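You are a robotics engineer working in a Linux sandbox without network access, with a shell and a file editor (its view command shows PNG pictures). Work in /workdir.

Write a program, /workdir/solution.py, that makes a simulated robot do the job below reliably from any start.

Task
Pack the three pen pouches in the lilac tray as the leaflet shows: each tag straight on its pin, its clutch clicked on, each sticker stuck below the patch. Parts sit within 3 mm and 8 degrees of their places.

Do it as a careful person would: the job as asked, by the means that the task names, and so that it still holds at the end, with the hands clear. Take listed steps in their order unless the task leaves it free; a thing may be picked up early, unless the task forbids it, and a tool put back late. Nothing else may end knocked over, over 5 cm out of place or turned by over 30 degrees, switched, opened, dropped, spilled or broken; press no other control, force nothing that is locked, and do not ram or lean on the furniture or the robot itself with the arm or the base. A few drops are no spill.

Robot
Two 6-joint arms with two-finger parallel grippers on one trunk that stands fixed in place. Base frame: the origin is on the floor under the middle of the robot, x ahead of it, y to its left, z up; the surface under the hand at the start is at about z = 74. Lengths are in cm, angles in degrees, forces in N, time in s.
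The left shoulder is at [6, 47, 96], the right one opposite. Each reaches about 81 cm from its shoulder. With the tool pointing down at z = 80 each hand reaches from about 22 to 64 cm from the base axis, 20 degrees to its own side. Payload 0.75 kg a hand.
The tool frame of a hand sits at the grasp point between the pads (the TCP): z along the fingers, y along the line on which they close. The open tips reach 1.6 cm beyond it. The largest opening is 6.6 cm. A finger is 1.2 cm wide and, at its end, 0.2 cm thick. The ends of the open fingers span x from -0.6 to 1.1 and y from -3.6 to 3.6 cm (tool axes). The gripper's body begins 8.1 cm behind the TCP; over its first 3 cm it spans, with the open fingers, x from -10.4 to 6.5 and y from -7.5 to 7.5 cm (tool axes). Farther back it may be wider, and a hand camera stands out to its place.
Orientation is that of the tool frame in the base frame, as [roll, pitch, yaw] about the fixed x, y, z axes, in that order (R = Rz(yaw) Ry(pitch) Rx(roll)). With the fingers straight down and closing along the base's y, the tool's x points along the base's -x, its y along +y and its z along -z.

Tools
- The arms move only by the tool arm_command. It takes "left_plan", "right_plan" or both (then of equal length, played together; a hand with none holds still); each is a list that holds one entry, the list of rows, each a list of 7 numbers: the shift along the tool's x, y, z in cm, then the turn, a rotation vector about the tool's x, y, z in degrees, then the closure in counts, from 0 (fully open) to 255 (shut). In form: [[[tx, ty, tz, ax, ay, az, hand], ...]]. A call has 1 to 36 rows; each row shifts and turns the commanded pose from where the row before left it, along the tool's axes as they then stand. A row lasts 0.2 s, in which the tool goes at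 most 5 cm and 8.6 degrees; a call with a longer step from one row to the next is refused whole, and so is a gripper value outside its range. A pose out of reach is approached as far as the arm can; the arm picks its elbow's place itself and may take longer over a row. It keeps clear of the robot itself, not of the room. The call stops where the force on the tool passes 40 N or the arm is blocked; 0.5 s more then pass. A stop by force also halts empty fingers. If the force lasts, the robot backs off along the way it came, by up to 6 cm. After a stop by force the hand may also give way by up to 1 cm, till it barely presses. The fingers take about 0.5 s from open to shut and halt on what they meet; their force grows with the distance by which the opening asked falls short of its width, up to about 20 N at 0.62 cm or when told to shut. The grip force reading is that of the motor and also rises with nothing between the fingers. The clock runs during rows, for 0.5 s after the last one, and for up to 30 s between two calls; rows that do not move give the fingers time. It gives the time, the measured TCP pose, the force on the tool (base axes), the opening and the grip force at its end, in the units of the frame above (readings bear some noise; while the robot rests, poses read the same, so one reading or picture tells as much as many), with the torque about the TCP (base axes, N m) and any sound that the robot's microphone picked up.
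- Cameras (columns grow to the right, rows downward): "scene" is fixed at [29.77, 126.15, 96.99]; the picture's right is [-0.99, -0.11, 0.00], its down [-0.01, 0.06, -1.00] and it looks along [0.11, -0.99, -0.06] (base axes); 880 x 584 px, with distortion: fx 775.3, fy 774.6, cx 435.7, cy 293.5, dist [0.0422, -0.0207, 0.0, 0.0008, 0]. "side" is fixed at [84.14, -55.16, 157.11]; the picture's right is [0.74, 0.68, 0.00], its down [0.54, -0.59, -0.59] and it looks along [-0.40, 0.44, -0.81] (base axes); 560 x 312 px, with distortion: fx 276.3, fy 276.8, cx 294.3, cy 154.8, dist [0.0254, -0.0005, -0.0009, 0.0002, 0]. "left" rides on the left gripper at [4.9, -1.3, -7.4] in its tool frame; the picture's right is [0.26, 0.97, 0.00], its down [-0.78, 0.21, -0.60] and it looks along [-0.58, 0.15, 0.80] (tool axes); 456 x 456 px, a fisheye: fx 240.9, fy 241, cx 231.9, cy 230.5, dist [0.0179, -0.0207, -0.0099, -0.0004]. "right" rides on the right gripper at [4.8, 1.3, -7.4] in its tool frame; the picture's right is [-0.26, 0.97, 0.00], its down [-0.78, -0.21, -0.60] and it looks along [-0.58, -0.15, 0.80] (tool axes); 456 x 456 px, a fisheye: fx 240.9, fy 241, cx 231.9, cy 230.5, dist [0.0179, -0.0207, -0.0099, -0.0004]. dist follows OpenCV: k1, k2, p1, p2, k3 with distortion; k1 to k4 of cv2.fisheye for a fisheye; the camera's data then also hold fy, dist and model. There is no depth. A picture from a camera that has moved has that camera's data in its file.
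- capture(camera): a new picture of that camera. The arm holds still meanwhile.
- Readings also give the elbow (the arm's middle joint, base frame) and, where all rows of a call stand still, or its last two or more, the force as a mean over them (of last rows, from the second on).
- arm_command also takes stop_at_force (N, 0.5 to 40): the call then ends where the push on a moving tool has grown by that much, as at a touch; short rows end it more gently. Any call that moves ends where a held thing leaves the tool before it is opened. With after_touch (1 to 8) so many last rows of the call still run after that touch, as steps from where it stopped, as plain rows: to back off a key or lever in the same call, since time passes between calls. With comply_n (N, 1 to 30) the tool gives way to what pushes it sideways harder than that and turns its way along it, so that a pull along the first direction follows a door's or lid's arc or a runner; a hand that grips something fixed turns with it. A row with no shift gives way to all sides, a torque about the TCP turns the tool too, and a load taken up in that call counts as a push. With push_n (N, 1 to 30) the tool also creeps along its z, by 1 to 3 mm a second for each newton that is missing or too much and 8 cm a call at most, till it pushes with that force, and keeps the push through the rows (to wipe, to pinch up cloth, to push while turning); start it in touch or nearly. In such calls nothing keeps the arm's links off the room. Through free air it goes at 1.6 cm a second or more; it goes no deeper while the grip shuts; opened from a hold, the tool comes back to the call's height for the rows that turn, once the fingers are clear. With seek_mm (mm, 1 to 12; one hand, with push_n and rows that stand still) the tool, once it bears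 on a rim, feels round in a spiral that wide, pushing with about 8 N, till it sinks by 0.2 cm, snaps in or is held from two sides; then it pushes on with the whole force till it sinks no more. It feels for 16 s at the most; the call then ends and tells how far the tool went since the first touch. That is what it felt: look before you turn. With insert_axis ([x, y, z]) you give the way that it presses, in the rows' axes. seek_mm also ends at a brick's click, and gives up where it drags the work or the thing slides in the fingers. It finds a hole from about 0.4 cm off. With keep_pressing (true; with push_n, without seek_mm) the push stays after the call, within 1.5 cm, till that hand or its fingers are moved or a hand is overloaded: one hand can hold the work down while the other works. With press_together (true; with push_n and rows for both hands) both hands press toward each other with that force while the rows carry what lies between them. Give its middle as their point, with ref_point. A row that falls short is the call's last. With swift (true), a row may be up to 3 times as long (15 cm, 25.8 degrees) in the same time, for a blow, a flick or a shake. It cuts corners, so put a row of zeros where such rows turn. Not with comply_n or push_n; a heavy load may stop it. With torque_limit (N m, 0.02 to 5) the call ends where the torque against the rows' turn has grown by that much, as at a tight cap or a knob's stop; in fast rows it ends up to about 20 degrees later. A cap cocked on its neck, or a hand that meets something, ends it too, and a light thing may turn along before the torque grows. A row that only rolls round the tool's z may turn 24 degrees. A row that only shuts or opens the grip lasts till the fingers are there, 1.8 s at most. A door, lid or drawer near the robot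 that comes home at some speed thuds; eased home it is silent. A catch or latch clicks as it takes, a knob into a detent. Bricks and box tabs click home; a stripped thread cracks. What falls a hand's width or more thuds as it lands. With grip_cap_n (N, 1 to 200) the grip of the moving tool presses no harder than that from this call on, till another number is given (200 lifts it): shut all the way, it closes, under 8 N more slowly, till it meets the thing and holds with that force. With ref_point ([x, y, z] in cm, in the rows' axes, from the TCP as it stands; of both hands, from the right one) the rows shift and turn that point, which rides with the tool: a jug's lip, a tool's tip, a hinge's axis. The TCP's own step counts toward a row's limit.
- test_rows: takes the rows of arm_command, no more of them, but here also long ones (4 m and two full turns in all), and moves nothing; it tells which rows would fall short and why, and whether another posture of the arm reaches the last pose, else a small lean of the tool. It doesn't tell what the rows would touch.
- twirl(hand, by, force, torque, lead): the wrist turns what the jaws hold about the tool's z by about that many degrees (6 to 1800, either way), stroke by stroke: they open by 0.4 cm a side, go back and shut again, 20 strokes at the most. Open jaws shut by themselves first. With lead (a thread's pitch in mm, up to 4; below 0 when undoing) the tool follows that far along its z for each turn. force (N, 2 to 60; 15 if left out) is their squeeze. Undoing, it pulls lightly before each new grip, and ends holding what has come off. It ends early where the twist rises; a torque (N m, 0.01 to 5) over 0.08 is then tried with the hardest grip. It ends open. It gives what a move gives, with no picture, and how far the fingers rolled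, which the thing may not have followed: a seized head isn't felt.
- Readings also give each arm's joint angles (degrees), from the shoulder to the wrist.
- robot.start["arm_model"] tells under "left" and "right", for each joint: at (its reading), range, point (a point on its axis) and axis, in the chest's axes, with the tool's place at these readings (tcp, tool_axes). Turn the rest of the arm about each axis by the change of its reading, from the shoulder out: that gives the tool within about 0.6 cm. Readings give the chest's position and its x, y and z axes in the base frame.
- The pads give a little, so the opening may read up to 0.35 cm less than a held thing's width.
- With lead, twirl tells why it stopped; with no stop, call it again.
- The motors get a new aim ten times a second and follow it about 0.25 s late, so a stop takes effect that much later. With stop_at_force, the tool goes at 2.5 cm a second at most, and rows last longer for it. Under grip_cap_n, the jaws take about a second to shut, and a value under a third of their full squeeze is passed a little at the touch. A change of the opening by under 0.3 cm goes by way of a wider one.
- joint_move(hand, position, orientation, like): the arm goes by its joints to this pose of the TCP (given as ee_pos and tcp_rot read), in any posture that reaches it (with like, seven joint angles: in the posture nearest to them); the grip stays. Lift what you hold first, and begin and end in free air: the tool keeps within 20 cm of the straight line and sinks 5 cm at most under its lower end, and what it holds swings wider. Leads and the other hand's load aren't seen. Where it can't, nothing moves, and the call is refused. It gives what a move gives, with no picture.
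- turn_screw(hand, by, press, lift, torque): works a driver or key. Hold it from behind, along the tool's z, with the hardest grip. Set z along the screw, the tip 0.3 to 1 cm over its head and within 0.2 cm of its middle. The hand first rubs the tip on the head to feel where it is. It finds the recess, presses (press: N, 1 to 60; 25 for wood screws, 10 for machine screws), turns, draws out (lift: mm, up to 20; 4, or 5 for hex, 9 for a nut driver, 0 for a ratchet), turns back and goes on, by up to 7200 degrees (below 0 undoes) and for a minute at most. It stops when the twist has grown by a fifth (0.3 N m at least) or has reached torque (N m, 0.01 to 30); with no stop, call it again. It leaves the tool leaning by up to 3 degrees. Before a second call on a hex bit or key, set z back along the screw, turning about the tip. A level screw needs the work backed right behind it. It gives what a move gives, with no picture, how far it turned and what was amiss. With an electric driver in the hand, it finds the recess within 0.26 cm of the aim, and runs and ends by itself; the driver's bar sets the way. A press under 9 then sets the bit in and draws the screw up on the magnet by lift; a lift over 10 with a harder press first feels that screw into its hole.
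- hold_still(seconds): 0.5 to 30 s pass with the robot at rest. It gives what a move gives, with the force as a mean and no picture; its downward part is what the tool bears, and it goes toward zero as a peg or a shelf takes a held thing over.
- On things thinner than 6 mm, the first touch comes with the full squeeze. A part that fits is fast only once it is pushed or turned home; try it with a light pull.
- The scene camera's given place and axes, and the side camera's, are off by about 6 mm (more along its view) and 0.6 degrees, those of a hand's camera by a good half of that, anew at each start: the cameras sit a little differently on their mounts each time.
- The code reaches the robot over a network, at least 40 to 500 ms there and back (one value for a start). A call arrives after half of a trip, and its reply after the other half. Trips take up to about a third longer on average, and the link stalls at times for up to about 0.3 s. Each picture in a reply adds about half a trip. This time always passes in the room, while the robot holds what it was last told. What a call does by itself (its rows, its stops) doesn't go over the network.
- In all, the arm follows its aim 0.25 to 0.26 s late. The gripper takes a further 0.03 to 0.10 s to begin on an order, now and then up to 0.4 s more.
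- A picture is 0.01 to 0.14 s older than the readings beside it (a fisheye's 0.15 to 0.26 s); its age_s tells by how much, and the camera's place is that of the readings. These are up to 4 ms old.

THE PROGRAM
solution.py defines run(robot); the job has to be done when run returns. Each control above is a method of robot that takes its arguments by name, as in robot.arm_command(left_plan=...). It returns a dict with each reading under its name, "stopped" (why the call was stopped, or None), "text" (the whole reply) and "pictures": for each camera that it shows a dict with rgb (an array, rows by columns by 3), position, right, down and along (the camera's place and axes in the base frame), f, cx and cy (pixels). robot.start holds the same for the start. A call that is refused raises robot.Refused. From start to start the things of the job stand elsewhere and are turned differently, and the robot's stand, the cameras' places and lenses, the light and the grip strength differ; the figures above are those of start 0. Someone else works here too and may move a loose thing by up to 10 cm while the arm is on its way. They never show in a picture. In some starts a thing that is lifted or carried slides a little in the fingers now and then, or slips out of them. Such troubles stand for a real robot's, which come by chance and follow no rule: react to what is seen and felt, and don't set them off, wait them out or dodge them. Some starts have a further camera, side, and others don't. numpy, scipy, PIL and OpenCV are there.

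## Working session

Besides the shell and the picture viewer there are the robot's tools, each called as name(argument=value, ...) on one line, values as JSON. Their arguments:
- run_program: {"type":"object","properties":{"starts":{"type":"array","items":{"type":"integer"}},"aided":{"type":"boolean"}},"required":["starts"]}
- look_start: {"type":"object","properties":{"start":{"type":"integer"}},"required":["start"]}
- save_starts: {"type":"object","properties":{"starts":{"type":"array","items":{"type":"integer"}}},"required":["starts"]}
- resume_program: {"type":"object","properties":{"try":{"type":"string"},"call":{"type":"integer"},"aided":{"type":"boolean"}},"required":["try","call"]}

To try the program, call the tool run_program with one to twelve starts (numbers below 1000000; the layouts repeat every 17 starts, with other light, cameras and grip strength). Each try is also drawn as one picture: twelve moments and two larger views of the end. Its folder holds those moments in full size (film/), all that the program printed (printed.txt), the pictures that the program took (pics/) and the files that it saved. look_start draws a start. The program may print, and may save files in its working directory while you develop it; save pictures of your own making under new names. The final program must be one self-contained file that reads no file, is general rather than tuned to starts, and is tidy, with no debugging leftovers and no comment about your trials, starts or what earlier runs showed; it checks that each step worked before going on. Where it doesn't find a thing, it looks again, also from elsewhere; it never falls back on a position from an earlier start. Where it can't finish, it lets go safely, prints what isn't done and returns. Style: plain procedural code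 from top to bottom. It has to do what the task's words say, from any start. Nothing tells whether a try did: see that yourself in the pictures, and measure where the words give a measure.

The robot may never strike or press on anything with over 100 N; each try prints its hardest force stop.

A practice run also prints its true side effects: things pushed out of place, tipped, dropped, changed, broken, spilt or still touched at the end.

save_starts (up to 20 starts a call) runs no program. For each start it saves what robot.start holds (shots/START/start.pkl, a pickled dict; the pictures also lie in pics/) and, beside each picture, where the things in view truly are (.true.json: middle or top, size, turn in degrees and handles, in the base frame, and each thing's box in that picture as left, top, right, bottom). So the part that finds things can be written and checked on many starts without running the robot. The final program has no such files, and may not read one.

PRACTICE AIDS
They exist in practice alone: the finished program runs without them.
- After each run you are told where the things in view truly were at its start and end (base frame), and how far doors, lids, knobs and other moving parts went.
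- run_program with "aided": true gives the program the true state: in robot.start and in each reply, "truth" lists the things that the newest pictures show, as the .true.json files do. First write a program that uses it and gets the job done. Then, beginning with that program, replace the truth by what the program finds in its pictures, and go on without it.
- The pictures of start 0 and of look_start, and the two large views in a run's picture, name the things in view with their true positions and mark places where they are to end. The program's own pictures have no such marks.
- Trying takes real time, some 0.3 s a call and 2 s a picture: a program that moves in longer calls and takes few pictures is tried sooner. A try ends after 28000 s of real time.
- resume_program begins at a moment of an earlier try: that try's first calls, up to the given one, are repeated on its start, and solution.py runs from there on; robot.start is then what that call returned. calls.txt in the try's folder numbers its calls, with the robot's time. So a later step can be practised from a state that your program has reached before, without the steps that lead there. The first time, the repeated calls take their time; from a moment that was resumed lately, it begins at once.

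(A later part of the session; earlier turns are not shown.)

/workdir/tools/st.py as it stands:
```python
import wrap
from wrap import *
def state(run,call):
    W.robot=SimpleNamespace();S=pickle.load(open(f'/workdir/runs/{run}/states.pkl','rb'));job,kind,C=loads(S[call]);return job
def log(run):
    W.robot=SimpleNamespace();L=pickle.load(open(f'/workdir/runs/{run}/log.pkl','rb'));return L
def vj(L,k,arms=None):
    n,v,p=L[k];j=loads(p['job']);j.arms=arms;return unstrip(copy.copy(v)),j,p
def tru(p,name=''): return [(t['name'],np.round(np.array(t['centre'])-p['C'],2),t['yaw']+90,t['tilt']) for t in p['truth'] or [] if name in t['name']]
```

run_program(starts=[105,113], aided=true)

```text
start 105: the program ran to its end; ended at 2696 s after 972 calls; force stops 0; side effects: none; picture: runs/051_start105/film.png
truly, at the start (base frame, cm): black pen pouch middle [47.1, 24.0, 77.0], turned -88.0 degrees; small hang tag middle [40.9, -21.5, 76.2], turned -87.0 degrees; domed sticker middle [40.9, -36.1, 76.3], turned -90.0 degrees; blue pen pouch middle [47.5, 15.5, 77.0], turned -91.0 degrees; small hang tag middle [47.5, -21.5, 76.2], turned -94.0 degrees; domed sticker middle [47.5, -36.1, 76.3], turned -90.0 degrees; red pen pouch middle [40.0, 35.4, 77.0], turned 101.0 degrees; small hang tag middle [54.1, -21.5, 76.2], turned -88.0 degrees; domed sticker middle [54.1, -36.1, 76.3], turned -90.0 degrees; pin clutch middle [32.5, 11.2, 74.6], turned -103.0 degrees; pin clutch middle [35.7, -26.0, 75.5], turned 54.0 degrees; pin clutch middle [53.6, -48.6, 74.6], turned 34.0 degrees; lilac packing tray middle [48.3, -2.5, 75.7], turned -90.0 degrees; green work board middle [47.5, -2.5, 75.0], turned -90.0 degrees
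truly, at the end (base frame, cm): black pen pouch middle [48.4, 5.4, 77.4], turned -90.0 degrees; small hang tag middle [53.4, -7.0, 77.9], turned -89.0 degrees; domed sticker middle [43.4, -2.4, 78.6], turned -89.0 degrees; blue pen pouch middle [48.5, -2.3, 77.4], turned -89.0 degrees; small hang tag middle [52.9, -7.0, 77.7], turned -89.0 degrees; domed sticker middle [43.4, 5.3, 78.6], turned -90.0 degrees; red pen pouch middle [48.4, -10.5, 77.4], turned -89.0 degrees; small hang tag middle [53.4, 5.4, 78.6], turned -88.0 degrees; domed sticker middle [57.9, -17.0, 75.0], turned -106.0 degrees; pin clutch middle [54.6, 5.5, 79.3], turned -86.0 degrees; pin clutch middle [35.7, -26.0, 75.5], turned 54.0 degrees; pin clutch middle [53.6, -48.6, 74.6], turned 34.0 degrees
truly, parts that move: brown mailer left front ear turns from 90 (shut) to 0 (open) degrees: -0 at the start, -0 to -0 on the way, -0 at the end
Not done: the red pouch's tag isn't in its place.
Not done: the blue pouch's tag isn't in its place.
Not done: the red pouch's clutch isn't in its place.
Not done: the blue pouch's clutch isn't in its place.
Not done: the red pouch's sticker isn't in its place.
calls 972 views 234 real 2024 cpu 283 home 7

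start 113: the program ran to its end; ended at 1817 s after 775 calls; force stops 0; side effects: none; picture: runs/051_start113/film.png
truly, at the start (base frame, cm): black pen pouch middle [52.1, 24.0, 77.0], turned -88.0 degrees; small hang tag middle [45.9, -21.5, 76.2], turned -87.0 degrees; domed sticker middle [45.9, -36.1, 76.3], turned -90.0 degrees; blue pen pouch middle [52.5, 15.5, 77.0], turned -91.0 degrees; small hang tag middle [52.5, -21.5, 76.2], turned -94.0 degrees; domed sticker middle [52.5, -36.1, 76.3], turned -90.0 degrees; red pen pouch middle [44.6, 32.6, 77.0], turned 80.0 degrees; small hang tag middle [59.1, -21.5, 76.2], turned -88.0 degrees; domed sticker middle [59.1, -36.1, 76.3], turned -90.0 degrees; pin clutch middle [54.4, -45.4, 74.6], turned -69.0 degrees; pin clutch middle [36.3, -6.8, 74.6], turned 44.0 degrees; pin clutch middle [68.2, -31.4, 74.6], turned -132.0 degrees; lilac packing tray middle [53.3, -2.5, 75.7], turned -90.0 degrees; green work board middle [52.5, -2.5, 75.0], turned -90.0 degrees
truly, at the end (base frame, cm): black pen pouch middle [53.6, 5.5, 77.4], turned -90.0 degrees; small hang tag middle [58.6, -2.6, 78.6], turned -92.0 degrees; domed sticker middle [48.5, -10.7, 78.6], turned -89.0 degrees; blue pen pouch middle [53.6, -2.6, 77.4], turned -90.0 degrees; small hang tag middle [58.5, 5.5, 78.6], turned -91.0 degrees; domed sticker middle [48.5, -2.7, 78.6], turned -89.0 degrees; red pen pouch middle [53.5, -10.6, 77.4], turned -90.0 degrees; small hang tag middle [58.7, -7.3, 77.8], turned -90.0 degrees; domed sticker middle [48.5, 5.3, 78.6], turned -90.0 degrees; pin clutch middle [54.4, -45.4, 74.6], turned -69.0 degrees; pin clutch middle [59.9, 5.5, 79.3], turned 58.0 degrees;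 pin clutch middle [59.8, -2.6, 79.3], turned -78.0 degrees
Not done: the red pouch's tag isn't in its place.
Not done: the red pouch's clutch isn't in its place.
calls 775 views 115 real 1439 cpu 75 home 10
```

```bash
cd /workdir; for s in 105 113; do grep -E 'DROP|search|MOVE|FORGET|seen v.* False|picked None|CHECK.*False' runs/051_start$s/trace.txt | sed -E 's/\(([-0-9]+)\.[0-9]+,([-0-9]+)\.[0-9]+,([-0-9]+\.[0-9])[0-9]/(\1,\2,\3/g' | cut -c1-95 | awk '{k=$2 $3 $4} k!=p||$2!="search"{print} {p=k}' | grep -v 'MOVE .* none' | head -75; done
```

```text
55 search black(-1,26) blue(-1,18) c(-16,14) red(-8,38) t(-1,-19) t(6,-19) s(6,-34) c(5,-46) c(
55 MOVE pouch left 8 (-8,37,1.5 y-169 t0) y-169p30 > (0,0,2.0 y0 t0) y-0p30
68  DROP pouch (-2,29,13.8 y-130 t32)
70  FORGET pouch
72 search black(-1,26) blue(-1,18) red(-2,33)
72 MOVE pouch left 10 (-1,32,3.2 y-132 t20) y-128p44 > (0,0,2.0 y0 t0) y-0p30
76  FORGET pouch
76  seen v29 False (-1,32,3.2 y-132 t20) T(-1.9,32.5,2.4 y-129 t18)
76  picked None 6.59
78 search black(-1,26) blue(-1,18) red(-2,33)
78 MOVE pouch left 10 (-1,32,3.2 y-131 t19) y-128p44 > (0,0,2.0 y0 t0) y-0p30
82  FORGET pouch
82  seen v32 False (-1,32,3.2 y-131 t19) T(-1.9,32.5,2.4 y-129 t18)
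82  picked None 6.59
84 search black(-1,26) blue(-1,18) red(-2,33)
84 MOVE pouch left 10 (-1,32,3.3 y-132 t19) y-128p44 > (0,0,2.0 y0 t0) y-0p30
88  FORGET pouch
88  seen v35 False (-1,32,3.3 y-132 t19) T(-1.9,32.5,2.4 y-129 t18)
88  picked None 6.59
90 search black(-1,26) blue(-1,18) red(-2,33)
90 MOVE pouch left 10 (-1,32,3.2 y-132 t19) y-129p44 > (0,0,2.0 y0 t0) y-0p30
94  FORGET pouch
94  seen v38 False (-1,32,3.2 y-132 t19) T(-1.9,32.5,2.4 y-129 t18)
94  picked None 6.59
96 search black(-1,26) blue(-1,18) red(-2,33)
96 MOVE pouch left 10 (-1,32,3.2 y-131 t19) y-128p44 > (0,0,2.0 y0 t0) y-0p30
100  FORGET pouch
100  seen v41 False (-1,32,3.2 y-131 t19) T(-1.9,32.5,2.4 y-129 t18)
100  picked None 6.59
102 search black(-1,26) blue(-1,18) red(-2,33)
102 MOVE pouch left 10 (-1,32,3.3 y-132 t19) y-128p44 > (0,0,2.0 y0 t0) y-0p30
106  FORGET pouch
106  seen v44 False (-1,32,3.3 y-132 t19) T(-1.9,32.5,2.4 y-129 t18)
106  picked None 6.59
108 search black(-1,26) blue(-1,18) red(-2,33)
108 MOVE pouch left 10 (-1,32,3.2 y-132 t19) y-129p44 > (0,0,2.0 y0 t0) y-0p30
112  FORGET pouch
112  seen v47 False (-1,32,3.2 y-132 t19) T(-1.9,32.5,2.4 y-129 t18)
112  picked None 6.59
114 search black(-1,26) blue(-1,18) red(-2,33)
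114 MOVE pouch left 10 (-2,32,3.2 y-132 t19) y-128p44 > (0,0,2.0 y0 t0) y-0p30
154 MOVE pouch right 1 (-0,0,1.9 y0 t0) y0p20 > red y0p20
167  DROP pouch (0,-6,9.9 y0 t0)
169  FORGET pouch
171 search black(-1,26) blue(-1,18) red(-0,-8)
171 MOVE pouch right 4 (-0,-7,2.5 y0 t23) y-0p-1 > red y0p0
196 MOVE pouch left 2 (-0,18,1.7 y-1 t0) y-1p30 > blue y0p30
209  DROP pouch (0,15,10.7 y-1 t1)
211  FORGET pouch
213 search black(-1,26) red(0,-8) blue(-2,18)
213 MOVE pouch left 2 (-1,18,1.6 y-3 t0) y-3p30 > blue y0p30
240 MOVE pouch left 0 (-1,26,1.6 y2 t0) y2p10 > black y0p10
266 MOVE tag right 5 (5,-18,-0.3 y-1 t0) y51p40 > black y52p40
290 MOVE tag right 2 (-0,-18,-0.3 y-5 t0) y46p25 > blue y52p25
303  DROP tag (4,-5,6.0 y1 t1)
305  FORGET tag
309 search t(-7,-19) t(5,8) t(5,-4)
309 MOVE tag right 4 (-7,-18,-0.4 y4 t0) y55p20 > blue y52p20
323  DROP tag (5,-0,5.9 y1 t1)
325  FORGET tag
350 search t(5,8) t(5,-2)
350 MOVE tag right 8 (5,-1,2.1 y-4 t26) y50p30 > red y52p10
370  DROP tag (4,-6,6.9 y1 t7)
372  FORGET tag
397 search t(5,8) t(5,-5)
423 search t(5,8) t(5,-5)
449 search t(5,8) t(5,-5)
475 search t(5,8) t(5,-5)
475 MOVE clutch left 1 (-15,13,-1.8 y-15 t0) y-15p20 > black y-30p20
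491  DROP clutch (-6,9,8.1 y-19 t1)
493  FORGET clutch
496 search c(5,-46) c(-13,-24) c(-6,9)
496 MOVE clutch left 1 (-6,9,2.7 y-45 t0) y-45p20 > black y-30p20
509  DROP clutch (-0,8,6.8 y-38 t1)
511  FORGET clutch
55 search blue(-1,18) black(-1,26) c(-17,-4) red(-9,35) t(-1,-19) t(6,-19) c(15,-29) s(6,-34) c
55 MOVE pouch left 19 (-8,35,1.6 y170 t0) y-10p-20 > (0,8,2.0 y0 t0) y180p-20
79 MOVE pouch left 11 (-0,8,2.0 y0 t0) y0p40 > (-0,0,2.0 y0 t0) y0p40
91  DROP pouch (0,5,9.8 y0 t1)
93  FORGET pouch
95 search blue(-1,18) black(-1,26) red(0,7)
95 MOVE pouch left 18 (0,7,2.4 y0 t27) y0p40 > (-0,0,2.0 y0 t0) y0p40
116 MOVE pouch right 2 (0,0,2.0 y-0 t0) y-0p30 > red y-0p30
144 MOVE pouch left 6 (-0,18,1.8 y-1 t0) y-1p40 > blue y-0p40
169 MOVE pouch left 1 (-1,26,1.6 y2 t0) y2p20 > black y-0p20
173  FORGET pouch
173  seen v39 False (-1,26,1.6 y2 t0) T(-1.8,20.3,0.5 y13 t0)
173  picked None 6.62
175 search red(-0,-8) blue(-0,-0) black(-2,20)
175 MOVE pouch left 1 (-1,20,1.5 y13 t0) y13p20 > black y-0p20
202 MOVE tag right 10 (-0,-19,-0.3 y-6 t0) y46p20 > (-5,-0,2.1 y39 t0) y91p20
216  DROP tag (-4,-1,6.5 y35 t1)
218  FORGET tag
222 search t(6,-19) t(-7,-19) t(-5,-3)
222 MOVE tag right 15 (-4,-2,1.4 y34 t31) y89p46 > (-5,-0,2.1 y39 t0) y91p15
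251 MOVE tag left 3 (-5,-0,2.1 y39 t0) y-12p30 > black y-52p30
280 MOVE tag right 3 (5,-19,-0.3 y-0 t0) y51p35 > blue y51p35
295  DROP tag (5,-5,6.5 y2 t1)
297  FORGET tag
299 search t(-7,-19) t(5,8) t(6,-5)
299 MOVE tag right 6 (-7,-18,-0.3 y0 t0) y51p30 > blue y51p30
355 search red(0,-8) blue(0,0) black(-0,8) t(5,8) t(5,0) c(15,-29) t(5,-5) c(-17,-4) c(1,-43) s
378 search red(0,-8) blue(0,0) black(-0,8) t(5,8) t(5,0) c(15,-29) c(-17,-4) c(1,-43) s(-0,-34)
381 search t(5,8) t(5,0) t(6,-5)
381 MOVE clutch left 1 (-16,-4,-1.8 y-60 t0) y-60p30 > black y-45p30
429 MOVE clutch right 2 (14,-29,-1.8 y-15 t0) y-15p35 > blue y45p35
449  DROP clutch (13,-17,8.1 y8 t2)
451  FORGET clutch
454 search c(1,-43) c(6,8) c(13,-17)
454 MOVE clutch right 2 (13,-17,-1.8 y15 t0) y15p35 > blue y45p35
529 MOVE sticker right 3 (5,-33,-0.4 y-0 t0) y30p30 > black y30p30
546  DROP sticker (6,-19,7.6 y4 t2)
548  FORGET sticker
551 search s(-0,-34) s(-7,-34) s(6,-20)
551 MOVE sticker right 3 (6,-19,-0.2 y0 t0) y30p30 > black y30p30
568  DROP sticker (-7,7,4.2 y-0 t1)
570  FORGET sticker
573 search s(-0,-34) s(-7,-34) s(-11,7)
573 MOVE sticker left 2 (-10,7,-0.6 y-0 t34) y0p44 > black y-0p10
576  seen v93 False (-10,7,-0.4 y-18 t33) T(-10.8,7.1,-0.5 y-12 t34)
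576  picked None 4.2
576 MOVE sticker left 3 (-10,7,-0.4 y-18 t33) y-13p43 > black y-0p10
591  DROP sticker (-6,8,7.2 y-3 t20)
593  FORGET sticker
596 search s(-0,-34) s(-7,-34) s(-6,9)
596 MOVE sticker left 1 (-6,9,2.2 y0 t0) y-10p10 > black y-10p10
615  DROP sticker (-5,8,6.8 y-1 t0)
617  FORGET sticker
620 search s(-0,-34) s(-7,-34) s(-6,9)
620 MOVE sticker left 1 (-5,8,2.2 y0 t0) y-10p10 > black y-10p10
670 MOVE sticker right 1 (-0,-33,-0.7 y-0 t0) y-0p20 > blue y0p20
718 MOVE sticker right 1 (-7,-33,-0.5 y-0 t0) y-0p5 > red y-0p5
```

```bash
cd /workdir && for s in 105; do grep -E 'DROP|search|MOVE|FORGET|seen v.* False|picked None|CHECK.*False' runs/051_start$s/trace.txt | sed -E 's/\(([-0-9]+)\.[0-9]+,([-0-9]+)\.[0-9]+,([-0-9]+\.[0-9])[0-9]/(\1,\2,\3/g' | cut -c1-95 | awk '$1>511' | awk '{k=$2 $3 $4} k!=p||$2!="search"{print} {p=k}' | grep -v 'MOVE .* none' | head -45; done; cd tools; python3 - <<'E'
from st import *
for r,a,b in(('051_start105',70,77),('051_start105',303,331),('051_start105',372,378),('051_start113',297,300),('051_start113',378,382)):
    L=log(r);print(r,[(k,n[:4],p['call'],[(tuple(np.round(c,1).tolist()),t) for _,c,y,t in tru(p,'tag') if t>10]) for k,(n,v,p) in enumerate(L) if a<p['call']<=b])
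E
```

```text
514 search c(5,-46) c(-13,-24) c(0,8)
514 MOVE clutch left 1 (0,7,2.7 y-45 t0) y-45p20 > black y-30p20
547 MOVE sticker right 2 (5,-33,-0.6 y-0 t0) y30p25 > black y30p25
563  DROP sticker (6,-19,6.6 y3 t4)
565  FORGET sticker
568 search s(-1,-33) s(-7,-34) s(7,-19)
568 MOVE sticker right 2 (6,-19,-0.2 y-0 t0) y20p25 > black y20p25
582  FORGET sticker
585 search s(-1,-33) s(-7,-34) s(10,-14)
585 MOVE sticker right 3 (-1,-33,-0.6 y-0 t0) y30p20 > black y30p20
635  CHECK v148 sticker black False (0,0,-0.0 y-1 t0) T(-4.8,8.2,2.1 y-1 t0)
635 MOVE sticker left 1 (-4,8,2.2 y-1 t0) y-11p5 > black y-10p5
655  DROP sticker (-5,8,6.9 y0 t0)
657  FORGET sticker
660 search s(-7,-34) s(10,-14) s(-5,8)
660 MOVE sticker left 1 (-5,8,2.2 y-0 t0) y-10p5 > black y-10p5
678  DROP sticker (-5,8,6.8 y0 t0)
680  FORGET sticker
683 search s(-7,-34) s(10,-14) s(-5,8)
683 MOVE sticker left 1 (-4,8,2.2 y0 t0) y-10p5 > black y-10p5
700  DROP sticker (-5,8,6.5 y-0 t1)
702  FORGET sticker
705 search s(-7,-34) s(10,-14) s(-5,8)
705 MOVE sticker left 1 (-5,8,2.2 y-0 t0) y-10p5 > black y-10p5
723  DROP sticker (-5,8,6.9 y-1 t1)
725  FORGET sticker
728 search s(-7,-34) s(10,-14) s(-5,8)
728 MOVE sticker left 1 (-5,8,2.2 y0 t0) y-10p5 > black y-10p5
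775 MOVE sticker right 1 (-7,-33,-0.5 y-0 t0) y-0p10 > blue y1p10
845 search red(0,-8) blue(0,0) black(0,8) t(5,8) c(6,8) s(-5,8) s(-5,0) t(5,-4) s(10,-15) c(-13
869 search red(0,-8) blue(0,0) black(0,8) t(5,8) c(6,8) s(-5,8) s(-5,0) t(5,-4) s(10,-15) c(5,-
893 search red(0,-8) blue(0,0) black(0,8) t(5,8) c(6,8) s(-5,8) s(-5,0) s(10,-15) t(5,-4) c(5,-
923 search red(0,-8) blue(0,0) black(0,8) t(5,8) c(6,8) s(-5,8) s(-5,0) c(-13,-24) s(10,-14) t(
947 search red(0,-8) blue(0,0) black(0,8) t(5,8) c(6,8) s(-5,8) s(-5,0) t(5,-4) s(10,-15) c(5,-
971 search red(0,-8) blue(0,0) black(0,8) t(5,8) c(6,8) s(-5,8) s(-5,0) s(10,-15) t(5,-4) c(5,-
051_start105 [(27, 'sear', 72, []), (28, 'find', 74, []), (29, 'find', 76, [])]
051_start105 [(70, 'sear', 307, [((4.6, -4.5, 1.3), 31)]), (71, 'sear', 309, [((4.6, -4.5, 1.3), 31)]), (72, 'find', 311, [((4.6, -4.5, 1.3), 31)]), (73, 'sear', 327, [((5.3, -1.8, 2.1), 26), ((4.5, -4.5, 1.3), 31)]), (74, 'sear', 329, [((5.3, -1.8, 2.1), 26), ((4.5, -4.5, 1.3), 31)]), (75, 'sear', 331, [((5.3, -1.8, 2.1), 26), ((4.5, -4.5, 1.3), 31)])]
051_start105 [(86, 'sear', 374, [((5.0, -4.5, 1.4), 31), ((4.5, -4.5, 1.2), 31)]), (87, 'sear', 376, [((5.0, -4.5, 1.4), 31), ((4.5, -4.5, 1.2), 31)]), (88, 'sear', 378, [((5.0, -4.5, 1.4), 31), ((4.5, -4.5, 1.2), 31)])]
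051_start113 [(54, 'sear', 299, [((5.4, -4.6, 1.2), 30)])]
051_start113 [(77, 'sear', 381, [((5.4, -4.6, 1.1), 30)])]
```

```bash
cd /workdir; ls; wc -l src/*.py; cat tools/build.sh; cat tools/devsol.py
```

```text
pics
runs
shots
solution.py
src
start0
tools
v
   20 src/00_head.py
   86 src/10_frames.py
  134 src/20_arm.py
  134 src/30_motion.py
   87 src/40_camera.py
   95 src/45_edges.py
   54 src/48_fingers.py
  150 src/49_room.py
  108 src/50_tray.py
  261 src/60_things.py
   46 src/70_kinds.py
  118 src/75_scene.py
  161 src/80_plan.py
  329 src/85_handle.py
 1783 total
#!/bin/sh
cd /workdir; cat src/[0-9]*.py > tools/core.py
import sys; sys.path.insert(0,'/workdir/tools')
import wrap
def run(robot): wrap.main(robot,limit=1100)
```

```bash
cd /workdir; cat src/70_kinds.py src/75_scene.py
```

```text
# ---------------------------------------------------------------- how each kind of thing is handled

def edge_grip(depth, yaw, pitch):
    """Fingertips that reach depth below the middle of a thin thing and meet its edge squarely."""
    lean = abs(pitch)
    behind, ahead = np.array((11, 20) if pitch >= 0 else (20, 11)) * DEG
    first = -depth * np.tan(lean + behind)
    last = min(depth / np.tan(lean + 1e-3), 0.98 / np.cos(lean) - depth * np.tan(lean - ahead))
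    along = np.sign(pitch) * (0.49 * np.cos(lean) - (first + last) / 2)
    return level(ORIGIN, yaw) @ pointing((along, 0, 0.49 * np.sin(lean) - depth), 0, pitch)


def new_kind(name, grips, **facts):
    """hull, parts: its shape; grips: cost and fingertip pose in its frame; opening, width, release: the fingers' gap
    before, in and after the grip; lead: the point that is aimed; hover: the height for aiming; tolerance: how well it is aimed."""
    return SimpleNamespace(name=name, grip_costs=np.array([cost for cost, _ in grips]),
                           grips=np.array([grip for _, grip in grips]), **facts)


TAG_DIAGONALS = (51.3, -51.3, 128.7, -128.7)              # the headings at which the pads meet two leaves' tips squarely
POUCH = new_kind(
    "pouch", [((x / 4) ** 4 + abs(x) / 8, pointing((x, 0, -1.4), yaw * DEG, pitch * DEG))
              for x, yaw, pitch in product((0, -2, 2, -4, 4, -6.2, 6.2), (0, 180), range(-30, 41, 10))],
    hull=POUCH_HULL, parts=[(ORIGIN, POUCH_HALF), ((PIN_AT, 0, PIN_HEIGHT), (0.2, 0.2))], see=see_pouch,
    opening=FULL_OPENING, width=(4.8, 5.5), release=FULL_OPENING, lead=ORIGIN, hover=1.8, tolerance=0.11, turns=[0])
TAG = new_kind(
    "tag", [(cost, raised(edge_grip(depth, yaw * DEG, pitch * DEG), -TAG_THICKNESS / 2))
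            for (cost, depth), yaw, pitch in product(((0, 0.45), (4, 0.05)), TAG_DIAGONALS, range(-20, 46, 5))],
    hull=TAG_HULL, parts=[(ORIGIN, (2.7, 2.4))], see=see_tag,
    opening=FULL_OPENING, width=(5.5, 6.15), release=FULL_OPENING, lead=np.array([HOLE_AT, 0, 0]), hover=1.5, tolerance=0.06, turns=[0])
CLUTCH = new_kind(
    "clutch", [(0, backed(pointing(ORIGIN, 0, pitch * DEG), -0.12)) for pitch in (*range(-180, 180, 10), 35, 45)]
    + [(3, frame(rotation=about_x(roll * DEG)) @ backed(pointing(ORIGIN), -0.12)) for roll in (90, -90)],
    hull=CLUTCH_HULL, parts=[((0, 0, 0.7), (0.8, 0.8))], see=see_clutch,
    opening=2.7, width=(1.1, 1.65), release=2.7, lead=FOOT, hover=1.4, tolerance=0.045, turns=range(0, 360, 15))
STICKER = new_kind(
    "sticker", [((np.sin(yaw * DEG) / 0.6) ** 2, raised(edge_grip(0.13, yaw * DEG, pitch * DEG), -STICKER_THICKNESS / 2))
                for yaw, pitch in product(range(-180, 180, 10), range(-20, 46, 5))],
    hull=STICKER_HULL, parts=[(ORIGIN, (1.7, 1.7))], see=see_sticker,
    opening=4.2, width=(2.95, 3.5), release=3.75, lead=ORIGIN, hover=0.9, tolerance=0.07, turns=[0])
PINCH = new_kind("pinch", [(0, shifted(edge_grip(0.5, 0, pitch * DEG), (3.4, 0, 0.05))) for pitch in range(0, 46, 5)])
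KINDS, DISCS = (POUCH, TAG, CLUTCH, STICKER), (TAG, STICKER)
MOUNTS = {"tag": level((PIN_AT - HOLE_AT, 0, TAG_THICKNESS)), "clutch": level((PIN_AT, 0, TAG_THICKNESS - FOOT[2])),
          "sticker": level((STICKER_AT, 0, STICKER_THICKNESS))}


# ---------------------------------------------------------------- what is known to lie where

def new_job(robot):
    arms = {hand: new_arm(robot, hand) for hand in HANDS}
    return SimpleNamespace(arms=arms, working=arms["left"], tray=np.eye(4), rails=[], things=[], hint=ORIGIN, searches=0,
                           mishaps=[], before_leaflet=[ORIGIN[:2]])


def things_of(job, kind):
    return [thing for thing in job.things if thing.kind is kind]


def others(job, thing):
    return [each for each in job.things if each is not thing]


def placed(job, kind, colour):
    """The thing of this kind that has been seen in its place on or as the pouch of this colour, or None."""
    return next((thing for thing in things_of(job, kind) if thing.home == colour), None)


def goal_of(job, kind, colour):
    if kind is POUCH:
        return job.tray @ frame((0, POCKETS[colour], POCKET_FLOOR + POUCH_HEIGHT))
    return placed(job, POUCH, colour).pose @ MOUNTS[kind.name]


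def is_over_tray(job, pose):
    return (np.abs(apply(inverse(job.tray), pose[:3, 3])[:2]) < TRAY_HALF).all()


def settled(pose):
    """A measured pose, made level where it nearly is."""
    return level(pose[:3, 3], yaw_of(pose)) if tilt_of(pose) < 5 * DEG else pose


def forget(job, thing, place):
    job.things, job.hint = others(job, thing), place


def note_things(job, view):
    """Add what a picture shows to what is known; a nearer sight replaces a farther one."""
    for kind, pose in spot_things(job, view):
        distance = np.linalg.norm(pose[:3, 3] - view.pose[:3, 3])
        thing = next((each for each in job.things if (each.kind is kind or each.kind in DISCS and kind in DISCS)
                      and apart(each.pose, pose) < (2 if kind is CLUTCH else 3.3)), None)
        if thing is None:
            thing = SimpleNamespace(home=None, distance=np.inf, failures=0)
            job.things.append(thing)
        if distance < thing.distance and not thing.home:
            thing.kind, thing.pose, thing.distance = kind, settled(pose), distance
            thing.colour = colour_of(view, pose) if kind is POUCH else None
            note_rail(job, thing)
            job.before_leaflet.append(pose[:2, 3])


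def all_known(job, kind):
    things = things_of(job, kind)
    return len({thing.colour for thing in things} if kind is POUCH else things) >= len(POCKETS)


def search(job, kinds):
    """Look over the table, starting where something was last missed, till all things of these kinds are known.

    Each search looks from other angles than the one before.
    """
    places = [np.array([x, y, BOARD]) for x in (-8, 10) for y in (-40, -22, 0, 22, 40)]
    swing, job.searches = (0, 25, -25)[job.searches % 3], job.searches + 1
    place = np.r_[np.clip(job.hint[:2], *WORK_AREA), BOARD]
    if POUCH not in kinds:
        note_things(job, look_at(job, place, 7, -swing))
    while not all(all_known(job, kind) for kind in kinds):
        note_things(job, look_at(job, place, 13, swing))
        if not places:
            break
        place = places.pop(int(np.argmin([np.linalg.norm(each - job.hint) + np.linalg.norm(each - place) for each in places])))


def note_rail(job, thing):
    """The tags and the stickers start out on narrow rails, with their rims free on both sides."""
    rail = level((*thing.pose[:2, 3], RAIL))
    if (thing.kind in DISCS and abs(thing.pose[2, 3] - RAIL) < 0.7 and not is_over_tray(job, rail)
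            and thing.pose[2, 2] > 0.99):
        job.rails = [each for each in job.rails if apart(inverse(each.into), rail) > 3.3]
        job.rails.append(block(rail, (3.5, 1.3 if thing.kind is TAG else 1.0)))


def sight_tray(job, view):
    """Measure the tray anew, as it may have been moved; the answer is the move, or None if it isn't made out."""
    view = altered(view, clear=view.clear.copy())
    for pouch in things_of(job, POUCH):
        mask_out(view, apply(pouch.pose, POUCH_HULL))
    fit = fit_outline(view, view.grey, job.tray, TRAY_EDGES, [0.5, 0.5, 0.1, 0.003, 0.003, 0.03], (5, 3, 2))
    if fit.share < 0.7 or fit.good.sum() < 30:
        guess = search_tray(view, job.tray[:3, 3], 12)
        fit = None if guess is None else fit_tray(view, guess)
    if fit is None:
        return None
    move = settled(fit.pose) @ inverse(job.tray)
    job.tray = move @ job.tray
    for thing in job.things:
        if thing.home:
            thing.pose = move @ thing.pose
    return move


def sight_pouch(job, view, pouch):
    """Measure a packed pouch anew by its patch; the answer is its move, or None if the patch isn't made out."""
    pose = fit_patch(view, pouch.pose)
    if pose is None:
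        return None
    move = settled(pose) @ inverse(pouch.pose)
    for thing in job.things:
        if thing.home == pouch.home:
            thing.pose = move @ thing.pose
    return move
```

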